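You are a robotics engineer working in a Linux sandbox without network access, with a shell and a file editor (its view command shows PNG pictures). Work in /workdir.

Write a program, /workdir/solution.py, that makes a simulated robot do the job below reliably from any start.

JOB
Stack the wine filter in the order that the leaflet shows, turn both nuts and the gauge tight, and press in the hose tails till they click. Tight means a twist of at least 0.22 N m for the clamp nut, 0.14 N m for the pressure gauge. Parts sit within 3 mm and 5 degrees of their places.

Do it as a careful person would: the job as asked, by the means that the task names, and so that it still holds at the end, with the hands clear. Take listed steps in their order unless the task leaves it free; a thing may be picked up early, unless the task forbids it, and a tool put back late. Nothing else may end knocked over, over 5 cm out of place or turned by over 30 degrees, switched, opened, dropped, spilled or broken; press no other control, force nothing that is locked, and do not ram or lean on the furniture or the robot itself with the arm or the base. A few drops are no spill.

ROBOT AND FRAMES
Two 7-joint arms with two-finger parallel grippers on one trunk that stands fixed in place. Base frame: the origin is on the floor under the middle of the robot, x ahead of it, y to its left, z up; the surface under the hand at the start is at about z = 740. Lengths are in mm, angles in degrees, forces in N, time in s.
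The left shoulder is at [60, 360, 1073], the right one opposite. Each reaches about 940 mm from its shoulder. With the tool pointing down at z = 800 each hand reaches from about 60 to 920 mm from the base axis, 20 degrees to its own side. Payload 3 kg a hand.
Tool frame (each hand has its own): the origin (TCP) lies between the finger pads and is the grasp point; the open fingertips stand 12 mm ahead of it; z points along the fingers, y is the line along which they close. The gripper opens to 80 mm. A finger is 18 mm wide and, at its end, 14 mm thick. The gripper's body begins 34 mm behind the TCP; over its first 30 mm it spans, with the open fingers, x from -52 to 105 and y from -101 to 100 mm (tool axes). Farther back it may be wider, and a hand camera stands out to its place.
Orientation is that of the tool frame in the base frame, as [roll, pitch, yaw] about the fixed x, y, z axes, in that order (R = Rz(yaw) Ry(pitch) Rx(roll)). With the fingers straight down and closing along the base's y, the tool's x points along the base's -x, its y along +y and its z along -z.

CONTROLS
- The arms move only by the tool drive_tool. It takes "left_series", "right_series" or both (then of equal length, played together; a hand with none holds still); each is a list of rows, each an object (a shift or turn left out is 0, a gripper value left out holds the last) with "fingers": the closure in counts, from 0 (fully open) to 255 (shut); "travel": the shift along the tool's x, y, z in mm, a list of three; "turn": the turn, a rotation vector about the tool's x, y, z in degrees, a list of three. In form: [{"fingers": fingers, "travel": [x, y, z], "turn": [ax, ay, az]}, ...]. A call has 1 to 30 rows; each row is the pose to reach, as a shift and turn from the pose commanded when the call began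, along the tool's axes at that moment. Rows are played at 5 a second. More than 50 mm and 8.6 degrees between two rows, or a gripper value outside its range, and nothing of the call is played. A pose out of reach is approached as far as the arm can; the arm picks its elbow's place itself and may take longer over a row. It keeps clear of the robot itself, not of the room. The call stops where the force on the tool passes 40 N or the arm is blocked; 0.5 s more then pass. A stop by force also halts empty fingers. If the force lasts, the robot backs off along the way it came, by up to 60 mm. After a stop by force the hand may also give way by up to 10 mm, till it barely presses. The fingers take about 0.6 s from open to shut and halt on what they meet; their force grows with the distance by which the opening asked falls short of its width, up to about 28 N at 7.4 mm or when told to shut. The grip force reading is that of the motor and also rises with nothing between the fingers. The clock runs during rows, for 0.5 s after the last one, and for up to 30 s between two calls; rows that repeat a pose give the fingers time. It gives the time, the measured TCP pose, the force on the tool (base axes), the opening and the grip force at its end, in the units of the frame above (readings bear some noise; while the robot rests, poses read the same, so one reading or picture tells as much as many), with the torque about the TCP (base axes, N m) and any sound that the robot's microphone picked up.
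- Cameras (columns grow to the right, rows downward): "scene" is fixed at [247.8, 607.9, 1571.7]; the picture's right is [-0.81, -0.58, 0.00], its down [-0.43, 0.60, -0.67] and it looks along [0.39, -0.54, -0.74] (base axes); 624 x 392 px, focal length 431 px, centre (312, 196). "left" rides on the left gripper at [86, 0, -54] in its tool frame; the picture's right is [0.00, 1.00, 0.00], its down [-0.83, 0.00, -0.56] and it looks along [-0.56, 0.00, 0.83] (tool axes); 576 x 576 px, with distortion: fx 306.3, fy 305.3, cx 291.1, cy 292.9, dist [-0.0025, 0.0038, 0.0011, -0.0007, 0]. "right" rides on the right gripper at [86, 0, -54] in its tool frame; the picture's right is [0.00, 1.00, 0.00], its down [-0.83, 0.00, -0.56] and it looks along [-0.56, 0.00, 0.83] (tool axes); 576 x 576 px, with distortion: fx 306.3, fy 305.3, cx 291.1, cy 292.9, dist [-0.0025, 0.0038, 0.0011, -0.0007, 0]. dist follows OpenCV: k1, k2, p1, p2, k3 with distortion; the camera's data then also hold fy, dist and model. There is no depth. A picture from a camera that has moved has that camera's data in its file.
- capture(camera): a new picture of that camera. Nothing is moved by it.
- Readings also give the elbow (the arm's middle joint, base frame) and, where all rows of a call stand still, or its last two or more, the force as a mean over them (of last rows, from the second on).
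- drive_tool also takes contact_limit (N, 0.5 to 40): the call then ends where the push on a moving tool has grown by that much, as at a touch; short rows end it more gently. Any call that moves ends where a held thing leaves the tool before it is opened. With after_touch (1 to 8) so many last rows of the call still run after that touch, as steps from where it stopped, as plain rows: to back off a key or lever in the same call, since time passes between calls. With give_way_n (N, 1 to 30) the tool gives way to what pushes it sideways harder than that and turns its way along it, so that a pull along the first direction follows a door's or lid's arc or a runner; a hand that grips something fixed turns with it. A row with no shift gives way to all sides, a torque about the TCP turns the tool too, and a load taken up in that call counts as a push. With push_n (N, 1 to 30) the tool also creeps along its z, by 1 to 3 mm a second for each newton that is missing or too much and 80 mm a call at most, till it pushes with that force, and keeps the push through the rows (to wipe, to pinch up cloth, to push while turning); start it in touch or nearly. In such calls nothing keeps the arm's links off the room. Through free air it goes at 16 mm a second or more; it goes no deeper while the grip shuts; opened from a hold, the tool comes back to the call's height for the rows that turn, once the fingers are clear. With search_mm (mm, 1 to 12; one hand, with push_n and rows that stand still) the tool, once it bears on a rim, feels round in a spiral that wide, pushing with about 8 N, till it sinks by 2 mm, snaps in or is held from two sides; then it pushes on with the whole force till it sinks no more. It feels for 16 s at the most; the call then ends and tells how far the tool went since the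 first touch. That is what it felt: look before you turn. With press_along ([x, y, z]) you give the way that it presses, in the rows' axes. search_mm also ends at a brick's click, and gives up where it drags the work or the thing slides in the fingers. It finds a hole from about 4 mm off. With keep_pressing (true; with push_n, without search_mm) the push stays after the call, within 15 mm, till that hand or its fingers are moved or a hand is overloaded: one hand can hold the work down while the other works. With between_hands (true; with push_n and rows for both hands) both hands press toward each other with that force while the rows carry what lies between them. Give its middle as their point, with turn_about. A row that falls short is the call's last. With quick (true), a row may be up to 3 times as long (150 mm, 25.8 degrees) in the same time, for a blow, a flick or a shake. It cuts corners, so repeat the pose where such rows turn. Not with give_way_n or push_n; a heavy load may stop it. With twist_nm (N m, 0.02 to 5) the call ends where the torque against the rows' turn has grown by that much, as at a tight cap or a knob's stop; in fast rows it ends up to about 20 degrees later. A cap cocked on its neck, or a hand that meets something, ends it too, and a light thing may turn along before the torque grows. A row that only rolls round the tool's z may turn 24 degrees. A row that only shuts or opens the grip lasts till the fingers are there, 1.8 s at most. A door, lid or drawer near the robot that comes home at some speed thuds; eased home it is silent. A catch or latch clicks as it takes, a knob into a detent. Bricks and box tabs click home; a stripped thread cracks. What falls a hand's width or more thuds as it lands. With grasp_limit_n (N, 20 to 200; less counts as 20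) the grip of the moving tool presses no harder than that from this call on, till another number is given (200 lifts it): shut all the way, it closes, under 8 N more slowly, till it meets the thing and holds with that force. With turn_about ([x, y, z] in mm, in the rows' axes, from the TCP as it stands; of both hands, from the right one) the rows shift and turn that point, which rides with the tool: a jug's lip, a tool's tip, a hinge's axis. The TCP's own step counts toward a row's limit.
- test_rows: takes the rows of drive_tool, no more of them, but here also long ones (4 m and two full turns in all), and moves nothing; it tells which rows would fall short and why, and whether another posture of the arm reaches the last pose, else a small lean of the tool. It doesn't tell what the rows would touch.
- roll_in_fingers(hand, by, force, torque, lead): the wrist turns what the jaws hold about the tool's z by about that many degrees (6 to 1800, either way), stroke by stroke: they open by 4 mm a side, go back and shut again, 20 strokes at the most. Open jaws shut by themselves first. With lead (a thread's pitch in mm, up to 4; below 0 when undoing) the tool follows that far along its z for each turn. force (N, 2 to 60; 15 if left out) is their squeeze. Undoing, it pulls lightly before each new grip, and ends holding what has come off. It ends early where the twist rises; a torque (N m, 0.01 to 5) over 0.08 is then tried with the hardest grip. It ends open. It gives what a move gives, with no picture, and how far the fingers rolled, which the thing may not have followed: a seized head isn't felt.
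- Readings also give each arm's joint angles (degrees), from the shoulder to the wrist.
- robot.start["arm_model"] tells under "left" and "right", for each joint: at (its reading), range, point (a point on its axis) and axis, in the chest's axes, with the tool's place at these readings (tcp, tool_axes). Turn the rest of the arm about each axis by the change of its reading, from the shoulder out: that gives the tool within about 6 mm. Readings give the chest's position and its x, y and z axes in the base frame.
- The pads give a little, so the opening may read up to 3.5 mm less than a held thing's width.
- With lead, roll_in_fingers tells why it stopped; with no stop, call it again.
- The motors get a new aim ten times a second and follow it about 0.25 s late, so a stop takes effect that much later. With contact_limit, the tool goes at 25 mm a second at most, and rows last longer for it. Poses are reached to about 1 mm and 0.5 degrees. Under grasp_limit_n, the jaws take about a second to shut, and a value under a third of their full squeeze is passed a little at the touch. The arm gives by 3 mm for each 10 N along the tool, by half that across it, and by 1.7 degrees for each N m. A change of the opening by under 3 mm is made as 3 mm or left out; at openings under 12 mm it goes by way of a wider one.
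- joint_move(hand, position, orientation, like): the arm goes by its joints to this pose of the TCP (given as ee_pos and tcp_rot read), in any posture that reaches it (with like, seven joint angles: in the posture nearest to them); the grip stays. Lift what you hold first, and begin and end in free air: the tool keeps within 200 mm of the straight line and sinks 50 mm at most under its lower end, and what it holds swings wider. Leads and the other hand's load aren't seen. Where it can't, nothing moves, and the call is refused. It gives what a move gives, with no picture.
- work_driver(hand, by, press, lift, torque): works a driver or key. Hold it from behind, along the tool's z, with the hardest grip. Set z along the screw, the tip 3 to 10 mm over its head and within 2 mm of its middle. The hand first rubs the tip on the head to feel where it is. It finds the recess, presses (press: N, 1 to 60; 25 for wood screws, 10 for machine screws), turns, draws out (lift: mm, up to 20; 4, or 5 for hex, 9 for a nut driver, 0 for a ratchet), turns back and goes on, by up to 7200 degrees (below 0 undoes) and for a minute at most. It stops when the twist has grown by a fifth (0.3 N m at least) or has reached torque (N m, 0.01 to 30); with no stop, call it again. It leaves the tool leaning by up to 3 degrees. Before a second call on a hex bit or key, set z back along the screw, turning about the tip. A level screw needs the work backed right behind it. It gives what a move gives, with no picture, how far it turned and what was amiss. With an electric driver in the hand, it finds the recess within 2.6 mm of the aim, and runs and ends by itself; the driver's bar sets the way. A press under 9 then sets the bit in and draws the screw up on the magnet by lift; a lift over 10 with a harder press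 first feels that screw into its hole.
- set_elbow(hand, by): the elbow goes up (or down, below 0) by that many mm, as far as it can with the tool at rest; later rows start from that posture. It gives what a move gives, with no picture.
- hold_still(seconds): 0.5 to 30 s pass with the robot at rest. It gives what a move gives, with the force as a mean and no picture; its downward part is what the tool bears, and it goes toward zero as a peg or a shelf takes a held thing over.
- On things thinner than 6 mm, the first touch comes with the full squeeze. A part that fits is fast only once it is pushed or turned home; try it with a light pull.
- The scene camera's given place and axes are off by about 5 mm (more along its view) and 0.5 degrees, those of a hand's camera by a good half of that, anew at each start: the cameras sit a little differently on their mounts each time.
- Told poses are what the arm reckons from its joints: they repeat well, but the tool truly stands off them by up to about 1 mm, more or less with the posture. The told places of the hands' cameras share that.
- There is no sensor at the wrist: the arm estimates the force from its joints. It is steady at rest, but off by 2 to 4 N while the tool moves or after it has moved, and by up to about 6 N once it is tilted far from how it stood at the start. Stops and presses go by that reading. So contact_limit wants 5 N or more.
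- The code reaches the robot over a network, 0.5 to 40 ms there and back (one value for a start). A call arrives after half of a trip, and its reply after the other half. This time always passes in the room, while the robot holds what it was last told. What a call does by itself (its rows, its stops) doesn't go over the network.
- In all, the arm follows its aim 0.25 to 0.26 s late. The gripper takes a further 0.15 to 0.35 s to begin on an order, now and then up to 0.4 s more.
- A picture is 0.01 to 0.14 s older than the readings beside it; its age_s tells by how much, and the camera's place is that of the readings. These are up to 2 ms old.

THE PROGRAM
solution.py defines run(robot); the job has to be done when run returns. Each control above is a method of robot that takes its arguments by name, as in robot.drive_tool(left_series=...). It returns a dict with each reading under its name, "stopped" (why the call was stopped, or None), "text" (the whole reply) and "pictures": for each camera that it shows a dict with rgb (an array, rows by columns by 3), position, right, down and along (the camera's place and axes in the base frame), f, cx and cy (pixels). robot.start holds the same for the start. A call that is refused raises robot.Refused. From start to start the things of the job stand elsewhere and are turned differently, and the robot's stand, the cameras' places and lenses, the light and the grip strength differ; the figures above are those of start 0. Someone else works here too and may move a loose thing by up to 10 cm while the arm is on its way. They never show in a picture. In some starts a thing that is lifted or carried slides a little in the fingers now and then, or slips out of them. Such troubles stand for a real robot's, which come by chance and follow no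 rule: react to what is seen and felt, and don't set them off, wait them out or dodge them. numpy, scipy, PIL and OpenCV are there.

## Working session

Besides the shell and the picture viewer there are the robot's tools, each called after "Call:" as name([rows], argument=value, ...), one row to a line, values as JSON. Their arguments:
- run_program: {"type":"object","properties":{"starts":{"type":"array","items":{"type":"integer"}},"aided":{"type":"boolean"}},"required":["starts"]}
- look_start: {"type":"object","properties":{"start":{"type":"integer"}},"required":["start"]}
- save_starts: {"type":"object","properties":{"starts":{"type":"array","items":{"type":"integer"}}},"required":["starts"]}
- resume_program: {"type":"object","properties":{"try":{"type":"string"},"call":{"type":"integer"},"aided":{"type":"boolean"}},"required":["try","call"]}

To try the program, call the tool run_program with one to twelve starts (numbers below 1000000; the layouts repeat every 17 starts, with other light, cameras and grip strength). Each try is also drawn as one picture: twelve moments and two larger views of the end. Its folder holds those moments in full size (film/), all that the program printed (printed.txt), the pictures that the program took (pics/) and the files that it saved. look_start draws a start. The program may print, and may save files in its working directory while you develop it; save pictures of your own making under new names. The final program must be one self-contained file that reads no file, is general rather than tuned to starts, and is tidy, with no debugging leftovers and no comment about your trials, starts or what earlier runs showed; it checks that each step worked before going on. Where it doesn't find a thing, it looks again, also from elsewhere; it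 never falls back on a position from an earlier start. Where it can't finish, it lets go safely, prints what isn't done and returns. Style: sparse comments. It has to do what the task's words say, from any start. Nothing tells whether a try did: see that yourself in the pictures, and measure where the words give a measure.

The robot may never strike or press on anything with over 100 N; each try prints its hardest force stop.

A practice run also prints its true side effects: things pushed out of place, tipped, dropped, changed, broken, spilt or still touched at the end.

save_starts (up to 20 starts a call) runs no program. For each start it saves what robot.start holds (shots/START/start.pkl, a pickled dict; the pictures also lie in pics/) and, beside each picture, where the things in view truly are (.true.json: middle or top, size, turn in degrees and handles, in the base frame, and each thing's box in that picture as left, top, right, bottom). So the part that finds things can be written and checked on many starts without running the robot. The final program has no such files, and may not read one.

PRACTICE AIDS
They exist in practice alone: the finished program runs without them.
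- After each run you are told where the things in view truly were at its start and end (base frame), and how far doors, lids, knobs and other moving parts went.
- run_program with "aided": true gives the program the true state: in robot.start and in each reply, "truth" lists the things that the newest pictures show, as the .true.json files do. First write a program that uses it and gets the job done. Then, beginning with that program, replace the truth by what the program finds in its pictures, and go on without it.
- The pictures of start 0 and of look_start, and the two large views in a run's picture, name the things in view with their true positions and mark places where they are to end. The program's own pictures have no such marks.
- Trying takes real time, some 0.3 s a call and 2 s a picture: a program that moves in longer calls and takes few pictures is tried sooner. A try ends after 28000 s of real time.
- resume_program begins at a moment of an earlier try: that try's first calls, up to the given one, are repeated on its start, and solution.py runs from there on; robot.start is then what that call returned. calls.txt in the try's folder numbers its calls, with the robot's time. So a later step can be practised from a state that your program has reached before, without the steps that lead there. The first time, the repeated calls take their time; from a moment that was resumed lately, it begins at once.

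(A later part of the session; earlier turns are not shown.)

```bash
cd /workdir && sed -n 1,400p src/f_job.py
```

```text
# ---------------------------------------------------------------- the robot at the table

ANY_YAW = np.arange(0, 360, 7.5)
SLIDES = sorted(lattice((0, -4, 4), [0], (0, 4, 8)), key=norm)


class Load:
    """A part in the fingers: its pose in the tool's frame and its width between the pads."""

    def __init__(self, arm, kind, held, width):
        self.arm, self.kind, self.held, self.width = arm, kind, held, width

    def tool_for(self, tool, T):
        """The tool pose nearest to the given one that brings the part to the pose T."""
        R = aligning((tool @ self.held)[:3, 2], T[:3, 2]) @ tool[:3, :3]
        if self.kind.family == "plate":
            R = turn(UP * wrap(heading(T[:3, 0]) - heading(R @ self.held[:3, 0]), 180)) @ R
        return pose(T[:3, 3] - R @ self.held[:3, 3], R)


class Worker:
    """Gets about, looks round, takes parts up and sets them down."""

    def __init__(self, robot):
        readings = dict(robot.start)
        self.arms = self.left, self.right = [Arm(robot, side, readings) for side in ("left", "right")]
        self.world, self.load, self.last_seen, self.searches = World(), None, None, []

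    def route(self, arm, start, goal):
        """Up, across and down."""
        if apart(start[:3, 3], goal[:3, 3]) < 12 and norm(turn_of(inv(start) @ goal)) < 12:
            return [goal]
        routes, obstacles = [], self.world.obstacles()
        for rise, back in ((0, 0), (0, 70), (70, 0), (70, 70), (0, 150), (70, 150)):
            over = [shifted(T, max(CRUISE + rise - T[2, 3], 0) * UP) for T in (start, goal)]
            poses = arm.sweep(*over)
            way_points = [over[0], *[shifted(poses[len(poses) // 2], (-back, 0, 0))] * (back > 0), over[1], goal]
            passed = [T for a, b in zip(way_points, way_points[1:-1]) for T in arm.sweep(a, b)]
            routes.append((sum(min(crowding(arm, T, 60, obstacles), 100) for T in passed[::2]), way_points))
            if routes[-1][0] < 1:
                break
        return min(routes, key=lambda route: route[0])[1]

    def park(self, arm):
        if apart(arm.T[:3, 3], arm.rest[:3, 3]) > 30:
            arm.move(*self.route(arm, arm.T, arm.rest))
        if arm.twisted:
            arm.untwist()

    def make_way(self, arm, *goals):
        """Parks the other arm, and gets this one into a posture from which it can follow a way through the goals."""
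        self.park(self.arms[arm is self.left])
        if arm.twisted and not self.load and apart(arm.T[:3, 3], goals[0][:3, 3]) > 100:
            self.park(arm)
        for again in (False, True):
            way_points = [arm.T]
            for goal in goals:
                way_points += self.route(arm, way_points[-1], goal)
            if len(way_points) == 2 or arm.can_reach(*way_points[1:]):
                return True
            if not again:
                self.park(arm)
                arm.untwist()
        arm.shunned += goals
        return False

    def travel(self, arm, goal, opening=None, wait=2):
        if self.make_way(arm, goal):
            arm.move(*self.route(arm, arm.T, goal), opening=opening, wait=wait)
        if not arm.is_at(goal):
            arm.shunned.append(goal)
            raise Setback(f"the {arm.side} arm fell short")

    def viewpoint(self, arm, point, distance, yaw, tilt):
        """The cost and the pose of a view, with about this yaw and tilt, that has a point well in the picture."""
        options = []
        for more_yaw, more_tilt, farther in lattice(np.arange(-180, 180, 15), (0, -15, -30, 15), (0, 60)):
            R = upright(yaw + more_yaw, tilt + more_tilt)
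            T = pose(point - R @ carry(MOUNT, unit(np.array([0, -0.15, 1])) * (distance + farther)), R)
            options.append((arm.strain(T) + arm.distaste(T) + abs(more_yaw) / 6 + abs(more_tilt) / 3 + farther / 8, T))
        obstacles = self.world.obstacles()
        return cheapest(options, lambda T: crowding(arm, shifted(T, -20 * UP), 80, obstacles))

    def look_at(self, point, distance, yaw, tilt):
        options = [(*self.viewpoint(arm, point, distance, yaw, tilt), arm) for arm in self.arms]
        _, T, arm = min(options, key=lambda option: option[0] + apart(option[2].T[:3, 3], point) / 60)
        if T is None:
            raise Setback("there is no place to look from")
        self.travel(arm, T, 80, wait=3)
        return arm.look()

    def survey(self, yaw=0.0, spots=((490, 440), (750, 440), (730, 150), (490, 140))):
        views = []
        for arm in (self.right, self.left):
            for x, y in spots:
                T = pose((x, y * arm.sign + 30 * (1 + arm.sign), 1060), upright(yaw * arm.sign, 12 * (x < 600)))
                self.park(self.arms[arm is self.left])
                arm.move(*self.route(arm, arm.T, T), opening=80, wait=2)
                views.append(arm.look())
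            spots = spots[::-1]
        return views

    def get_bearings(self):
        world = self.world
        views = self.survey()
        for arm in self.arms:
            arm.camera.balance([view for view in views if view.camera is arm.camera])
        for yaw in (None, -50, 50):
            views += [] if yaw is None else self.survey(yaw)
            for view in views:
                view.classify()
            world.find_leaflet(views)
            if world.find_base(views):
                break
        else:
            raise Setback("the filter's base isn't to be seen")
        for arm in self.arms:
            self.calibrate(arm)
        world.find_tray(views)
        world.observe(views)
        show_world(world, views)  #D

    def calibrate(self, arm):
        """Finds how the camera sits on the tool from pictures of the base taken from several sides."""
        views, point, arm.camera.mount = [], carry(self.world.base, (-20, 0, 35)), MOUNT
        for yaw, tilt in ((90, -20), (45, 15), (0, -35), (-45, 15), (-90, -20)):
            T = self.viewpoint(arm, point, 250, heading(point - arm.shoulder) + yaw * arm.sign, tilt)[1]
            if T is not None and self.make_way(arm, T):
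                arm.move(*self.route(arm, arm.T, T), wait=3)
                views.append(arm.look())
        base = flat((*self.world.base[:2, 3], TABLE), heading(self.world.base[:3, 0]))
        rows = [np.c_[np.diag([0.1, 0.1, 3, 0.3, 0.3, 0.3]), np.zeros(6)]]
        for view in views:
            T, met = first_good((measure([view], BASE, shifted(base, d), (5, 5, 4, 0.3, 0.3, 1.5), reaches=(9, 6, 4, 3, 2, 1.5))
                                 for d in sorted(lattice((0, -6, 6), (0, -6, 6), (0, -5, 5)), key=norm)), lambda fit: fit[1][0], 0.6)
            rows.append(met[0] * np.c_[np.eye(3), -view.tool[:3, :3], T[:3, 3] - base[:3, 3]])
        rough = np.linalg.lstsq(np.vstack(rows)[:, :6], np.vstack(rows)[:, 6], rcond=None)[0]
        base, mount = shifted(base, rough[:3] * (1, 1, 0)), shifted(MOUNT, rough[3:])

        def place(x):
            return [inv(nudged(view.tool, x[12 + 6 * i:]) @ nudged(mount, x[6:])) @ nudged(base, x) for i, view in enumerate(views)]

        spread = (6, 6, 0.3, 0.05, 0.05, 2) + (3, 3, 3, 0.4, 0.4, 0.4) + (0.3, 0.3, 0.3, 0.05, 0.05, 0.05) * len(views)
        x, met = fit_edges([(view, BASE, ()) for view in views], place, spread, (7, 5, 4, 3, 3, 2, 1.5, 1.5, 1.2))
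        arm.camera.mount, self.world.base = nudged(mount, x[6:]), nudged(base, x)
        note("calibrated", arm.side, arm.camera.mount[:3, 3] - MOUNT[:3, 3], turn_of(arm.camera.mount @ inv(MOUNT)), "base", self.world.base, np.array(met))  #D
        for view in views: show(view, [(BASE, self.world.base)], "cal")  #D
        if min(met) < 0.4:
            raise Setback("the views of the filter's base don't agree")

    def refit_base(self, view, blockers):
        """Measures the base again, if the view shows enough of it."""
        world = self.world
        for again in (False, True):
            start, camera = flat(world.base[:3, 3], heading(world.base[:3, 0])), inv(view.T)
            sight = (view, BASE, world.filter_parts()[1:] + blockers)
            in_sight = view.visible_edges(BASE, start, sight[2])[:, 6].sum()
            if in_sight < 50:
                note("  base not in sight", in_sight)  #D
                return
            x, met = fit_edges([sight], lambda x: [camera @ nudged(start, x)], (2, 2, 0.6, 0.12, 0.12, 0.7), (7, 5, 3, 2, 1.5, 1.5))
            note("  base", nudged(start, x), "moved", x[:3], np.array(met), in_sight)  #D
            if met[0] > 0.4:
                world.base = nudged(start, x)
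                return
            view.classify()
            if again or not world.find_base([view]):
                raise Setback("the filter's base isn't where it was")

    def take_in(self, views):
        for view in views:
            self.world.prepare(view)
        self.world.find_tray(views)
        self.world.observe(views)
        show_world(self.world, views)  #D

    def look_round(self, near, yaws=(-50, 50)):
        point = np.r_[np.clip(near[:2], (300, -650), (820, 650)), TABLE]
        return [self.look_at(point, 330, yaw, 15) for yaw in yaws]

    def renew_searches(self):
        self.searches = 2 * [self.survey, lambda: self.look_round(self.world.base[:3, 3], (-110, 0, 110)),
                             lambda: self.survey(-50), lambda: self.survey(50),
                             lambda: self.survey(0, ((330, 130), (300, 420), (420, 720), (680, 700)))]

    def seek(self, kind):
        """Looks for a part near where it was last, and then all over the table."""
        while not any(thing.kind is kind for thing in self.world.loose):
            near, self.last_seen = self.last_seen, None
            if near is None and not self.searches:
                raise Impasse(f"the {kind.name} is nowhere to be seen")
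            self.take_in(self.searches.pop(0)() if near is None else self.look_round(near))

    def size_up(self, thing, views):
        """A loose part as two views show it, laid flat on what is under it if it's nearly so; None if it's gone."""
        kind = thing.kind
        blockers = [(shape, T) for shape, T in self.world.obstacles() if shape is not TRAY and apart(T[:3, 3], thing.middle) < 200]
        T, met = measure(views, kind.shape, thing.T, (3, 3, 3, 6, 6, 5), blockers, (7, 5, 3, 2, 1.5, 1.5))
        note("  sized", kind.name, carry(T, kind.shape.middle), "slope", between(T[:3, 2], UP), np.array(met))  #D
        level = self.world.settled(kind, T, 5)
        if level is not T:
            T, met = measure(views, kind.shape, level, (2, 2, 0.25, 0.15, 0.15, 3), blockers, (4, 3, 2, 1.5))
        note("  laid", carry(T, kind.shape.middle), np.array(met))  #D
        show(views[-1], [(kind.shape, T)], "pick")  #D
        return Thing(kind, T) if met[-1] > 0.35 else None

    def take(self, grip):
        """Looks at a part once more, and grips, rolls or drags it."""
        world, arm, kind, away = self.world, grip.arm, grip.thing.kind, grip.away
        self.travel(arm, shifted(grip.T, STAND_OFF * away), grip.opening)
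        view = arm.look()
        world.observe([view])
        thing = min(world.loose + [Thing(kind, pose())], key=lambda t: apart(t.middle, grip.thing.middle) + 99 * (t.kind is not kind))
        if kind.name == "spacer" and thing.T[:3, 2] @ grip.thing.T[:3, 2] < 0:
            thing.T = kind.end_for_end(thing.T)
        if (apart(thing.middle, grip.thing.middle) > 12 or between(thing.T[:3, 2], grip.thing.T[:3, 2]) > 30
                or thing.propped > grip.thing.propped):
            raise Setback(f"the {kind.name} doesn't lie as expected")
        grip.aim(thing)
        if crowding(arm, grip.T, grip.opening - 4, world.obstacles(thing)) == np.inf:
            raise Setback(f"something is in the way of the {kind.name}")
        world.loose.remove(thing)
        arm.way_out = arm.T
        arm.move(shifted(grip.T, 42 * away), opening=grip.opening, wait=2)
        if grip.shove is None:
            self.close_on(grip, self.straddle(grip, thing, view))
        else:
            if grip.width:
                self.straddle(grip, thing, view)
                arm.drive(arm.path(shifted(arm.T, grip.shove)), contact_limit=8)
            elif arm.lower(arm.lowest - TABLE - 2, 7, slow_last=99, up=away):
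                arm.drive([shifted(arm.T, u * grip.shove) for u in np.linspace(0, 1, 16)], push_n=7)
            arm.way_out = shifted(arm.T, STAND_OFF * away)
        if away is not UP or not self.load:
            arm.move(arm.way_out, wait=2)
        arm.way_out = None
        if not self.load:
            self.take_in([arm.look()])

    def straddle(self, grip, thing, view):
        """Measures a part from close by and lowers the open fingers round it; returns it as measured."""
        arm, kind, away = grip.arm, thing.kind, grip.away
        thing = self.size_up(thing, [view, arm.look()])
        if thing is None:
            raise Setback(f"the {kind.name} has moved")
        grip.aim(thing)

        def depth():
            return (arm.T[:3, 3] - grip.T[:3, 3]) @ away

        arm.move(shifted(grip.T, 24 * away), wait=1)
        if grip.gap < 7 or kind.family == "disc":
            arm.shift(0.7 * (grip.T[:3, 3] - arm.T[:3, 3]) + 0.5 * depth() * away, wait=1)
        if arm.lower(depth(), 8, slow_last=3, up=away) and depth() > 2.5:
            arm.shunned.append(grip.T)
            raise Setback(f"the fingers met something over the {kind.name}")
        return thing

    def close_on(self, grip, thing):
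        arm, kind = grip.arm, thing.kind
        held = grip.held(arm.T, thing.T)
        if grip.skew or grip.aside:
            arm.grip(grip.width, slowly=True)
        arm.grip(grip.width - 4 if kind.family == "disc" else 0)
        if abs(arm.opening - grip.width + 1) > (1.8 if kind.family == "disc" else 3.5):
            arm.grip(grip.opening)
            arm.shunned.append(grip.T)
            raise Setback(f"the fingers missed the {kind.name}")
        self.load = Load(arm, kind, held, grip.width)
        self.renew_searches()

    def check_load(self, view):
        """Measures the part in the fingers, where it may have slid or turned; false if it isn't seen there."""
        load, kind = self.load, self.load.kind

        def fit(held, spread=(2, 0.4, 1.2, 0.7, 2.5, 2.5), reaches=(8, 6, 4, 3, 2, 1.5)):
            T, met = measure([view], kind.shape, view.tool @ held, spread, (), reaches, view.tool)
            return met[0], inv(view.tool) @ T

        met, held = fit(load.held, (1, 0.4, 0.8, 0.5, 1.2, 1.5), (4, 3, 2, 1.5))
        number = met  #D
        if met < 0.7:
            turns = [(0, 0, 0)] + [(0, 0, yaw) for yaw in (-5, 5)] * (kind.family == "plate")
            turns += [(0, tip, 0) for tip in (-9, 9, -18, 18)] * int(met < 0.4)
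            starts = [nudged(load.held, np.r_[slide, twist], np.zeros(3)) for twist in turns for slide in SLIDES]
            moved = first_good(map(fit, starts), lambda fit: fit[0], 0.72)
            met, held = moved if moved[0] > met + 0.09 else (met, held)
        note("  in hand", held[:3, 3] - load.held[:3, 3], turn_of(held @ inv(load.held)), met, number)  #D
        show(view, [(load.kind.shape, view.tool @ held), (BASE, self.world.base)], "hover", self.world.filter_parts()[1:])  #D
        if met < (0.18 if kind.name == "white disc" else 0.3):
            return False
        load.held = held
        return True

    def let_go(self):
        load, self.load = self.load, None
        load.arm.grip(load.width + 8)

    def stopovers(self, kind):
        """Slopes and poses in which to let a part go at the freest spot in front of the robot. One that is to be
        turned over may be let go past its balance, and tips the rest of the way."""
        spots = lattice(np.arange(400, 601, 40), np.arange(-360, 361, 40), [TABLE])
        spot = max(spots, key=lambda p: min(self.world.room(p), 110) - 0.12 * apart(p, (480, 0)))
        slopes = kind.rests + ([66] if kind.family == "plate" else [99, 108] * (180 in kind.rests))
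        return [(slope, kind.resting(spot, slope, yaw)) for slope in slopes for yaw in kind.yaws(slope, 45, 30)]

    def table_goal(self, kind, T):
        yaws, slant = ((0, 180), 70) if kind.family == "plate" else (ANY_YAW, 62)
        return Goal(T, 30, yaws, slant, self.world.obstacles())

    def set_down(self, tool, T):
        """Lays the part that is held on the table."""
        load, arm = self.load, self.load.arm
        self.travel(arm, shifted(tool, 35 * UP), wait=3)
        if self.check_load(arm.look()):
            tool = load.tool_for(tool, T)
            arm.move(shifted(tool, 12 * UP), wait=1)
        arm.lower(min(arm.T[2, 3] - tool[2, 3] + 3, arm.lowest - TABLE - 1.5), 7, slow_last=15)
        self.let_go()
        self.world.loose.append(Thing(load.kind, self.world.settled(load.kind, T), 0.5))
        arm.shift(50 * UP)

    def put_aside(self):
        load = self.load
        options = [(abs(slope - load.kind.rests[0]) / 2, *self.table_goal(load.kind, T).placing(load.arm, load.held, load.width), T)
                   for slope, T in self.stopovers(load.kind)]
        *_, tool, T = min(options, key=lambda option: sum(option[:2]))
        self.set_down(pose(T[:3, 3] + 20 * UP, load.arm.T[:3, :3]) if tool is None else tool, T)


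# ---------------------------------------------------------------- the job

LEAFLET_ORDER = ("white disc", "blue plate", "white disc", "yellow plate", "black disc", "blue plate", "brown disc",
                 "yellow plate", "brown disc", "head plate", "spacer", "spacer", "nut", "nut", "gauge", "red tail", "green tail")
TWISTS, THREAD_PITCH = {"nut": 0.32, "gauge": 0.24}, 1.3
SECOND_GUESSES = ((0, 0, 0), (0, 0, 0), (0.9, 0, 0), (-0.9, 0, 0), (0, 0.9, 0), (0, -0.9, 0))


class Seat:
    """The next part's place in the base's frame, and the heights over that at which it first meets the filter and
    to which a light push brings it."""

    def __init__(self, world, kind):
        level, family = world.level(), kind.family
        head, rod = level - PITCH, ROD_SPAN * (-1) ** world.count(family)
        place, mouth, self.rest = {
            "disc": ((0, 0, level - RECESS), level + 7, 0.0),
            "plate": ((0, 0, level), ROD_TOP, 0.0),
            "spacer": ((0, rod, head + HEAD), ROD_TOP, 0.0),
            "nut": ((0, rod, head + HEAD + SPACER), ROD_TOP, 7.7),
            "gauge": ((0, 0, head + BOSS - 7.9), head + BOSS, 4.2),
            "tail": ((*PORTS.get(kind.name, (0, 0)), PORT_TOP - SPIGOT), PORT_TOP, 5.0)}[family]
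        self.T, self.lead_in = flat(place, 90), mouth - place[2]
        self.handled = self.released = self.made_fast = False
        self.twists_left, self.tried = 12, []

    def tries_at(self, thing):
        return sum(apart(spot, thing.middle) < 15 for spot in self.tried)


class Job(Worker):
    def __init__(self, robot):
        super().__init__(robot)
        self.kind = self.seat = None
        self.outlooks = itertools.cycle((0, 60, -60, 30, -30))

    def goal(self):
        family, seat = self.kind.family, self.seat
        yaws, slant = ((0, 180), 21) if family == "plate" else (ANY_YAW, 11 if family == "disc" else 62)
        rest = {"disc": 11.5, "tail": 2.0}.get(family, seat.rest)
        obstacles = [(shape, T) for shape, T in self.world.obstacles() if shape is not self.kind.shape or apart(T[:3, 3], self.world.base[:3, 3]) > 80]
        return Goal(shifted(self.world.base @ seat.T, rest * UP), seat.lead_in - rest + 14, yaws, slant, obstacles)

    def plan(self, things):
        """The best grip, the tool's pose at its goal, and the stopover if the part has to go by way of the table."""
        world, kind, goal = self.world, self.kind, self.goal()
        choices = [grip for thing in things for grip in grips(world, self.arms, thing, world.obstacles(thing))]
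        best = (*goal.plan(choices), None)
        if best[0] > 45:
            choices += [grip for thing in things for grip in grips(world, self.arms, thing, world.obstacles(thing), rough=True)]
            obstacles = [(shape, T) for shape, T in world.obstacles() if shape is not kind.shape]
            options = [(goal.plan(grips(world, self.arms, Thing(kind, world.settled(kind, T)), obstacles), 150)[0]
                        + (10 if slope in kind.rests else 20 + abs(slope - 90)), T) for slope, T in self.stopovers(kind)]
            for second, T in sorted(options, key=lambda option: option[0]):
                first, grip, tool = self.table_goal(kind, T).plan(choices, best[0] - second)
                if grip:
                    best = (first + second, grip, tool, T)
        if kind.flat and best[1] and (best[1].thing.propped or self.seat.tries_at(best[1].thing) % 3 == 2):
            best = (best[0] + 300, *best[1:])
        if best[0] > 100:
            options = [self.plan_drag(thing) for thing in things if kind.flat and apart(thing.middle, world.base[:3, 3]) > 40]
            options += [self.plan_shove(thing, side) for thing in things if thing.points and not kind.flat for side in (-90, 90)]
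            best = min([best] + options, key=lambda option: option[0])
        note("PLAN", kind.name, best[0], *((best[1].arm.side, best[1].T, {k: round(float(v), 1) for k, v in vars(best[1]).items() if k in ("width", "lift", "gap", "skew", "short", "aside", "opening")}, best[1].away, best[1].shove, best[2]) if best[1] else (things[0].T,)), "stopover", best[3])  #D
        return best[1:]

    def plan_shove(self, thing, side):
        world, shove = self.world, 55 * way(thing.heading + side)
        moved, obstacles = Thing(thing.kind, shifted(thing.T, shove)), world.obstacles(thing)
        if min(shape.distance(carry(inv(T) @ moved.T, thing.kind.shape.points) + 3 * UP).min() for shape, T in obstacles) < 1:
```

```bash
cd /workdir && sed -n 400,720p src/f_job.py
```

```text
        if min(shape.distance(carry(inv(T) @ moved.T, thing.kind.shape.points) + 3 * UP).min() for shape, T in obstacles) < 1:
            return (np.inf,)
        first, grip = easiest(shoves(world, self.arms, thing, obstacles, shove))
        second = easiest([grip for rough in (False, True) for grip in grips(world, self.arms, moved, obstacles, rough)], 100)[0]
        return 30 + first + second + apart(moved.middle, (480, 0)) / 20, grip, grip and shifted(grip.T, shove), None

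    def plan_drag(self, thing):
        """Draws a flat part away from its neighbours; one that stands on edge is tipped onto its back."""
        world, obstacles = self.world, self.world.obstacles(thing)
        points = carry(world.settled(thing.kind, thing.T), thing.kind.shape.points) + 3 * UP
        near = [(shape, inv(T)) for shape, T in obstacles if apart(carry(T, shape.middle), thing.middle) < shape.radius + 180]

        def hindrance(shove):
            gaps = [shape.distance(carry(T, points + u * shove)) for shape, T in near for u in (0.2, 0.5, 1)]
            return sum(8 * np.exp(-gap.min() / 10) + 150 * (gap < 0).mean() for gap in gaps) + apart(thing.middle + shove, (480, 0)) / 20

        ways = [heading(-thing.T[:3, 2])] if 70 < thing.slope < 110 else range(0, 360, 15)
        options = sorted(((hindrance(length * way(angle)), length * way(angle)) for angle in ways for length in (40, 70)),
                         key=lambda option: option[0])
        options = [(*easiest(drags(self.arms, thing, obstacles, shove)), cost - options[0][0]) for cost, shove in options[:6]]
        cost, grip, _ = min(options, key=lambda option: option[0] + option[2])
        return 140 + cost, grip, grip and shifted(grip.T, grip.shove), None

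    def fetch(self):
        """Takes up the next part; returns the tool's pose at its goal."""
        world, kind = self.world, self.kind
        for _ in range(5):
            self.seek(kind)
            things = [thing for thing in world.loose if thing.kind is kind]
            things = [thing for thing in things if apart(thing.middle, world.base[:3, 3]) < 80] or things
            grip, tool, stopover = self.plan(things)
            self.last_seen = (grip.thing if grip else things[0]).middle
            if grip is None:
                world.loose = [thing for thing in world.loose if thing not in things]
                raise Setback(f"there is no way to get at the {kind.name}")
            if self.make_way(grip.arm, grip.T, shifted(tool, 30 * UP)):
                self.seat.tried.append(grip.thing.middle)
                self.take(grip)
            if self.load:
                self.seat.handled, self.seat.released, self.seat.tried = True, False, []
                if stopover is None:
                    return tool
                self.set_down(tool, stopover)
        raise Setback(f"the arms can't reach the {kind.name}")

    def aim(self, tool):
        """Measures the part in the fingers and the base in one picture; returns the tool's pose at the seat."""
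        world, load = self.world, self.load
        view, before = load.arm.look(), world.base
        if not self.check_load(view):
            raise Setback(f"the {load.kind.name} isn't in the fingers as it should be")
        self.refit_base(view, [(load.kind.shape, view.tool @ load.held)])
        tool = load.tool_for(world.base @ inv(before) @ tool, world.base @ self.seat.T)
        goal = self.goal()
        if crowding(load.arm, shifted(load.tool_for(tool, goal.T), 2.5 * UP), load.width, world.obstacles()) == np.inf:
            tool = goal.placing(load.arm, load.held, load.width)[1]
            if tool is None:
                raise Setback(f"the {load.kind.name} can't be put on in this grip")
        return load.tool_for(tool, world.base @ self.seat.T)

    def insert(self, tool):
        """Lowers the part that is held onto the filter; returns the tool's pose at the seat."""
        load, seat = self.load, self.seat
        arm, family = load.arm, load.kind.family

        def height():
            return arm.T[2, 3] - tool[2, 3]

        self.travel(arm, shifted(tool, (CRUISE - tool[2, 3]) * UP))
        tool = self.aim(tool)
        for guess in SECOND_GUESSES:
            for _ in range(3):
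                self.travel(arm, shifted(tool, (seat.lead_in + 14) * UP), wait=3)
                tool = self.aim(tool)
                if norm(turn_of(inv(tool) @ arm.T)) < 6 and apart(tool[:3, 3], arm.T[:3, 3]) < 8:
                    break
            guess = guess + inject(self)  #D
            arm.home_in(shifted(tool, (seat.lead_in + 2) * UP + guess), load.held[:3, 3])
            note("  over", arm.T[:3, 3] - tool[:3, 3] - seat.lead_in * UP, turn_of(arm.T @ inv(tool)))  #D
            if family == "disc":
                self.skim(arm)
                return tool
            arm.lower(height() - seat.rest + 2.5, 7, slow_first=height() - seat.lead_in + 3)
            note("  down", arm.T[:3, 3] - tool[:3, 3], turn_of(arm.T @ inv(tool)))  #D
            if family != "plate" and height() > seat.lead_in - 2.5:
                arm.drive([arm.T] * 2, push_n=8, search_mm=2.5, press_along=(-arm.T[2, :3]).tolist())
                note("  searched", arm.T[:3, 3] - tool[:3, 3], turn_of(arm.T @ inv(tool)))  #D
            if height() > seat.rest + 2:
                arm.lower(height() - seat.rest + 2.5, 13, slow_first=5)
                note("  pushed", arm.T[:3, 3] - tool[:3, 3], turn_of(arm.T @ inv(tool)))  #D
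            if height() < max(seat.rest + 2.5, seat.lead_in - 7):
                return tool
        raise Setback(f"the {load.kind.name} won't go on")

    def press(self, arm, depth):
        """Pushes down, harder and harder, till a click is heard."""
        floor = arm.T[2, 3] - depth
        for limit in (22, 28, 33):
            if "snap" not in arm.heard and "click" not in arm.heard:
                arm.lower(arm.T[2, 3] - floor + limit / 5, limit, slow_last=99)
        return "snap" in arm.heard or "click" in arm.heard

    def skim(self, arm):
        """Brings the fingertips down to just over the stack."""
        if arm.lower(arm.lowest - TABLE - self.world.level() - 2.4, 7):
            arm.shift(1.5 * UP)

    def sweep_in(self, arm):
        """Narrows the fingertips just over the plate, which sweeps in a disc that hangs on the rim of the recess;
        false if they meet the disc from both sides."""
        arm.grip(self.kind.width - 4)
        clear = arm.opening < self.kind.width - 2.7
        arm.grip(self.kind.width + 8)
        return clear

    def put_on(self):
        """Fetches the next part and lets it go on its seat; returns the arm."""
        tool = self.fetch()
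        arm, seat, family = self.load.arm, self.seat, self.kind.family
        arm.heard = ""
        tool = self.insert(tool)
        seat.made_fast = self.press(arm, arm.T[2, 3] - tool[2, 3]) if family == "tail" else family in ("plate", "spacer")
        self.let_go()
        seat.released = True
        if family == "disc":
            seat.made_fast = self.sweep_in(arm)
        arm.move(shifted(arm.T, max(TABLE + ROD_TOP + 35 - arm.T[2, 3], 50) * UP), wait=3)
        return arm

    def inspect(self, view):
        """The next part's pose over its seat, if the view shows it there."""
        world, kind, seat = self.world, self.kind, self.seat
        self.refit_base(view, [(kind.shape, world.base @ seat.T)])
        view.classify()
        place, parts, fits = world.base @ seat.T, world.filter_parts(), []
        for z in (0, seat.rest, *np.arange(seat.rest + 4, seat.lead_in, 4)):
            T, met = measure([view], kind.shape, shifted(place, z * UP), (0.7, 0.7, 2, 2, 2, 1), [(RODS, world.base)] + parts[1:])
            fits.append((met[0] * min(view.likeness(kind, T, spill_weight=0)[0][0] / 0.5, 1), len(fits), T))
            if len(fits) > 1 and max(fits)[0] > 0.5:
                break
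        met, _, T = max(fits)
        through = view.shows_through(kind.shape, T, parts)
        note("  placed", kind.name, (inv(place) @ T)[:3, 3], turn_of(inv(place) @ T), np.array([fit[0] for fit in fits[:4]]), met, "through", through, view.likeness(kind, T, spill_weight=0)[0])  #D
        show(view, [(kind.shape, T)], "placed")  #D
        probe_next(self, view)  #D
        if kind.family == "disc":
            return np.eye(4) if met > 0.3 and through < 0.4 else None
        return inv(place) @ T if met > (0.22 if seat.released else 0.35) + through / 4 else None

    def find_on_seat(self, arm=None):
        """Looks from several sides, if need be, till the next part is seen where it should be by now."""
        seat, sightings = self.seat, []
        for number in range(3 if seat.released else 2):
            if number == 0 and arm and between(arm.T[:3, 2], -UP) < 25:
                view = arm.look()
            else:
                view = self.look_at((self.world.base @ seat.T)[:3, 3], 190, next(self.outlooks), -10)
            found = self.inspect(view)
            sightings += [] if found is None else [found]
            if found is not None and self.is_down(found, 0 if seat.made_fast else seat.rest):
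                return found
        return min(sightings, key=lambda T: T[2, 3], default=None)

    @staticmethod
    def is_down(found, height=0.0):
        return apart(found[:3, 3], (0, 0)) < 2.5 and found[2, 3] < height + 2.2 and between(found[:3, 2], UP) < 4

    def over_seat(self, height, opening, unlike=None):
        """Brings the handier hand, upright, over the seat; if asked, turned well away from a given yaw."""
        point, obstacles = carry(self.world.base @ self.seat.T, (0, 0, height)), self.world.obstacles()
        yaws = [yaw for yaw in ANY_YAW if unlike is None or abs(wrap(yaw - unlike, 180)) > 50]
        options = [(arm.strain(T) + arm.distaste(T) + 2 * T[0, 0] + apart(arm.T[:3, 3], point) / 150, (arm, T))
                   for arm in self.arms for T in (pose(point, upright(yaw)) for yaw in yaws)]
        best = cheapest(options, lambda item: crowding(*item, opening, obstacles))[1]
        if best is None:
            raise Setback(f"no hand can get over the {self.kind.name}")
        arm, T = best
        self.travel(arm, shifted(T, 45 * UP), opening, wait=3)
        self.refit_base(arm.look(), [(self.kind.shape, self.world.base @ self.seat.T)])
        return arm

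    def centre_on(self, arm, height):
        arm.home_in(pose(carry(self.world.base @ self.seat.T, (0, 0, height)), upright(lean_and_yaw(arm.T)[1])))

    def seat_disc(self):
        yaw = None
        for _ in range(3):
            arm = self.over_seat(RECESS + 15, 66, yaw)
            self.centre_on(arm, RECESS + 19)
            self.skim(arm)
            clear, yaw = self.sweep_in(arm), lean_and_yaw(arm.T)[1]
            arm.move(shifted(arm.T, 45 * UP), wait=3)
            if clear:
                break
        return arm, clear

    def seat_tail(self, height):
        """Pushes on the tail's top with the shut fingers. One that is down already doesn't click again."""
        top = self.kind.shape.hi[2] + 12
        arm = self.over_seat(top, 0)
        self.centre_on(arm, top + height + 3)
        arm.heard = ""
        clicked = self.press(arm, height + 3)
        arm.shift(50 * UP)
        return None, clicked or height < 1.5

    def screw(self, height):
        """Turns a nut or the gauge down till two tries running have ended at the twist; one that binds too high
        up is backed off and begun again."""
        kind, seat = self.kind, self.seat
        arm, stops, start = self.over_seat(kind.grip + height, kind.width + 16), 0, height
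        while stops < 2 and seat.twists_left:
            seat.twists_left -= 1
            self.centre_on(arm, kind.grip + np.clip(height, 0.5, seat.rest + 2))
            by = 150 if stops else 1440
            if stops and height > 3:
                by = -90 - 360 * (start - height) / THREAD_PITCH
            reply = arm.call("roll_in_fingers", hand=arm.side, by=by, lead=np.sign(by) * THREAD_PITCH,
                             **({"torque": TWISTS[kind.family]} if by > 0 else {}))
            height = start if by < 0 else height - THREAD_PITCH * reply["fingers rolled"] / 360
            stops = stops + 1 if by > 0 and "rose to the torque" in (reply["stopped"] or "") else 0
            if arm.opening < kind.width + 4:
                arm.grip(kind.width + 16)
        arm.move(shifted(arm.T, 45 * UP), wait=3)
        if stops < 2:
            raise Impasse(f"the {kind.name} doesn't come tight")
        return arm, True

    def fit(self):
        """One try at putting the next part on and making it fast."""
        world, kind, seat = self.world, self.kind, self.seat
        family = kind.family
        found = self.find_on_seat() if seat.handled else None
        if found is None:
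            found = self.find_on_seat(self.put_on())
        if found is None:
            raise Setback(f"the {kind.name} isn't on the filter")
        world.loose = [thing for thing in world.loose if apart(thing.middle, (world.base @ seat.T)[:3, 3]) > 12]
        if not seat.made_fast and self.is_down(found, seat.rest + 2):
            height = max(found[2, 3], 0)
            arm, seat.made_fast = (self.screw(height) if family in TWISTS else self.seat_tail(height) if family == "tail"
                                   else self.seat_disc() if family == "disc" else (None, True))
            if not seat.made_fast:
                raise Setback(f"the {kind.name} doesn't go home")
            seat.released, found = True, self.find_on_seat(arm)
        if found is None or not self.is_down(found):
            seat.made_fast = False
            if found is not None and not (family in TWISTS and self.is_down(found, seat.rest + 2)):
                seat.handled = False
                world.loose.append(Thing(kind, world.base @ seat.T @ found, 0.9))
            raise Setback(f"the {kind.name} isn't down in its place")
        world.built.append(Thing(kind, seat.T))

    def free_hands(self):
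        """Lifts the hands clear, lays aside what is held, and looks for what has slipped out."""
        for arm in self.arms:
            if arm.way_out is not None:
                poses, arm.way_out = arm.path(arm.way_out), None
                arm.drive(poses)
            if arm.T[2, 3] < CRUISE - 10:
                arm.drive(arm.path(shifted(arm.T, (CRUISE - arm.T[2, 3]) * UP)))
        if self.load and self.load.arm.opening < self.load.width - 3:
            self.last_seen, self.load = self.load.arm.T[:3, 3], None
            self.take_in(self.look_round(self.last_seen))
        if self.load:
            self.put_aside()

    def persist(self, step, tries):
        for _ in range(tries):
            try:
                self.free_hands()
                return step()
            except Setback as setback:
                print(f"Setback: {setback}.")
                note("SETBACK", setback)  #D
        raise Impasse("there were too many setbacks")

    def turn_to(self, kind):
        self.kind, self.seat, self.last_seen = kind, Seat(self.world, kind), None
        self.left.shunned, self.right.shunned = [], []
        self.renew_searches()

    def assemble(self):
        if not resume(self):  #D
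            self.persist(self.get_bearings, 3)  #D
        for name in LEAFLET_ORDER[len(self.world.built):]:  #D
        #F self.persist(self.get_bearings, 3)
        #F for name in LEAFLET_ORDER:
            checkpoint(self)  #D
            self.turn_to(KINDS[name])
            self.persist(self.fit, 12)
            if name == "nut" and self.world.count("nut") == 2:
                # The second nut squeezes the stack, which may ease the first.
                self.turn_to(self.kind)
                self.persist(lambda: self.screw(0.0), 3)


def run(robot):
    job = Job(robot)
    try:
        job.assemble()
    except Exception as reason:
        print(f"Giving up: {reason}.")
        import traceback; print("" if isinstance(reason, Impasse) else traceback.format_exc()[-700:])  #D
    try:
        job.persist(lambda: [job.park(arm) for arm in job.arms], 3)
    except Impasse:
        print("The hands couldn't be parked.")
    undone = LEAFLET_ORDER[len(job.world.built):]
    print("Not done: " + ", ".join(undone) if undone else "The filter is assembled.")
```

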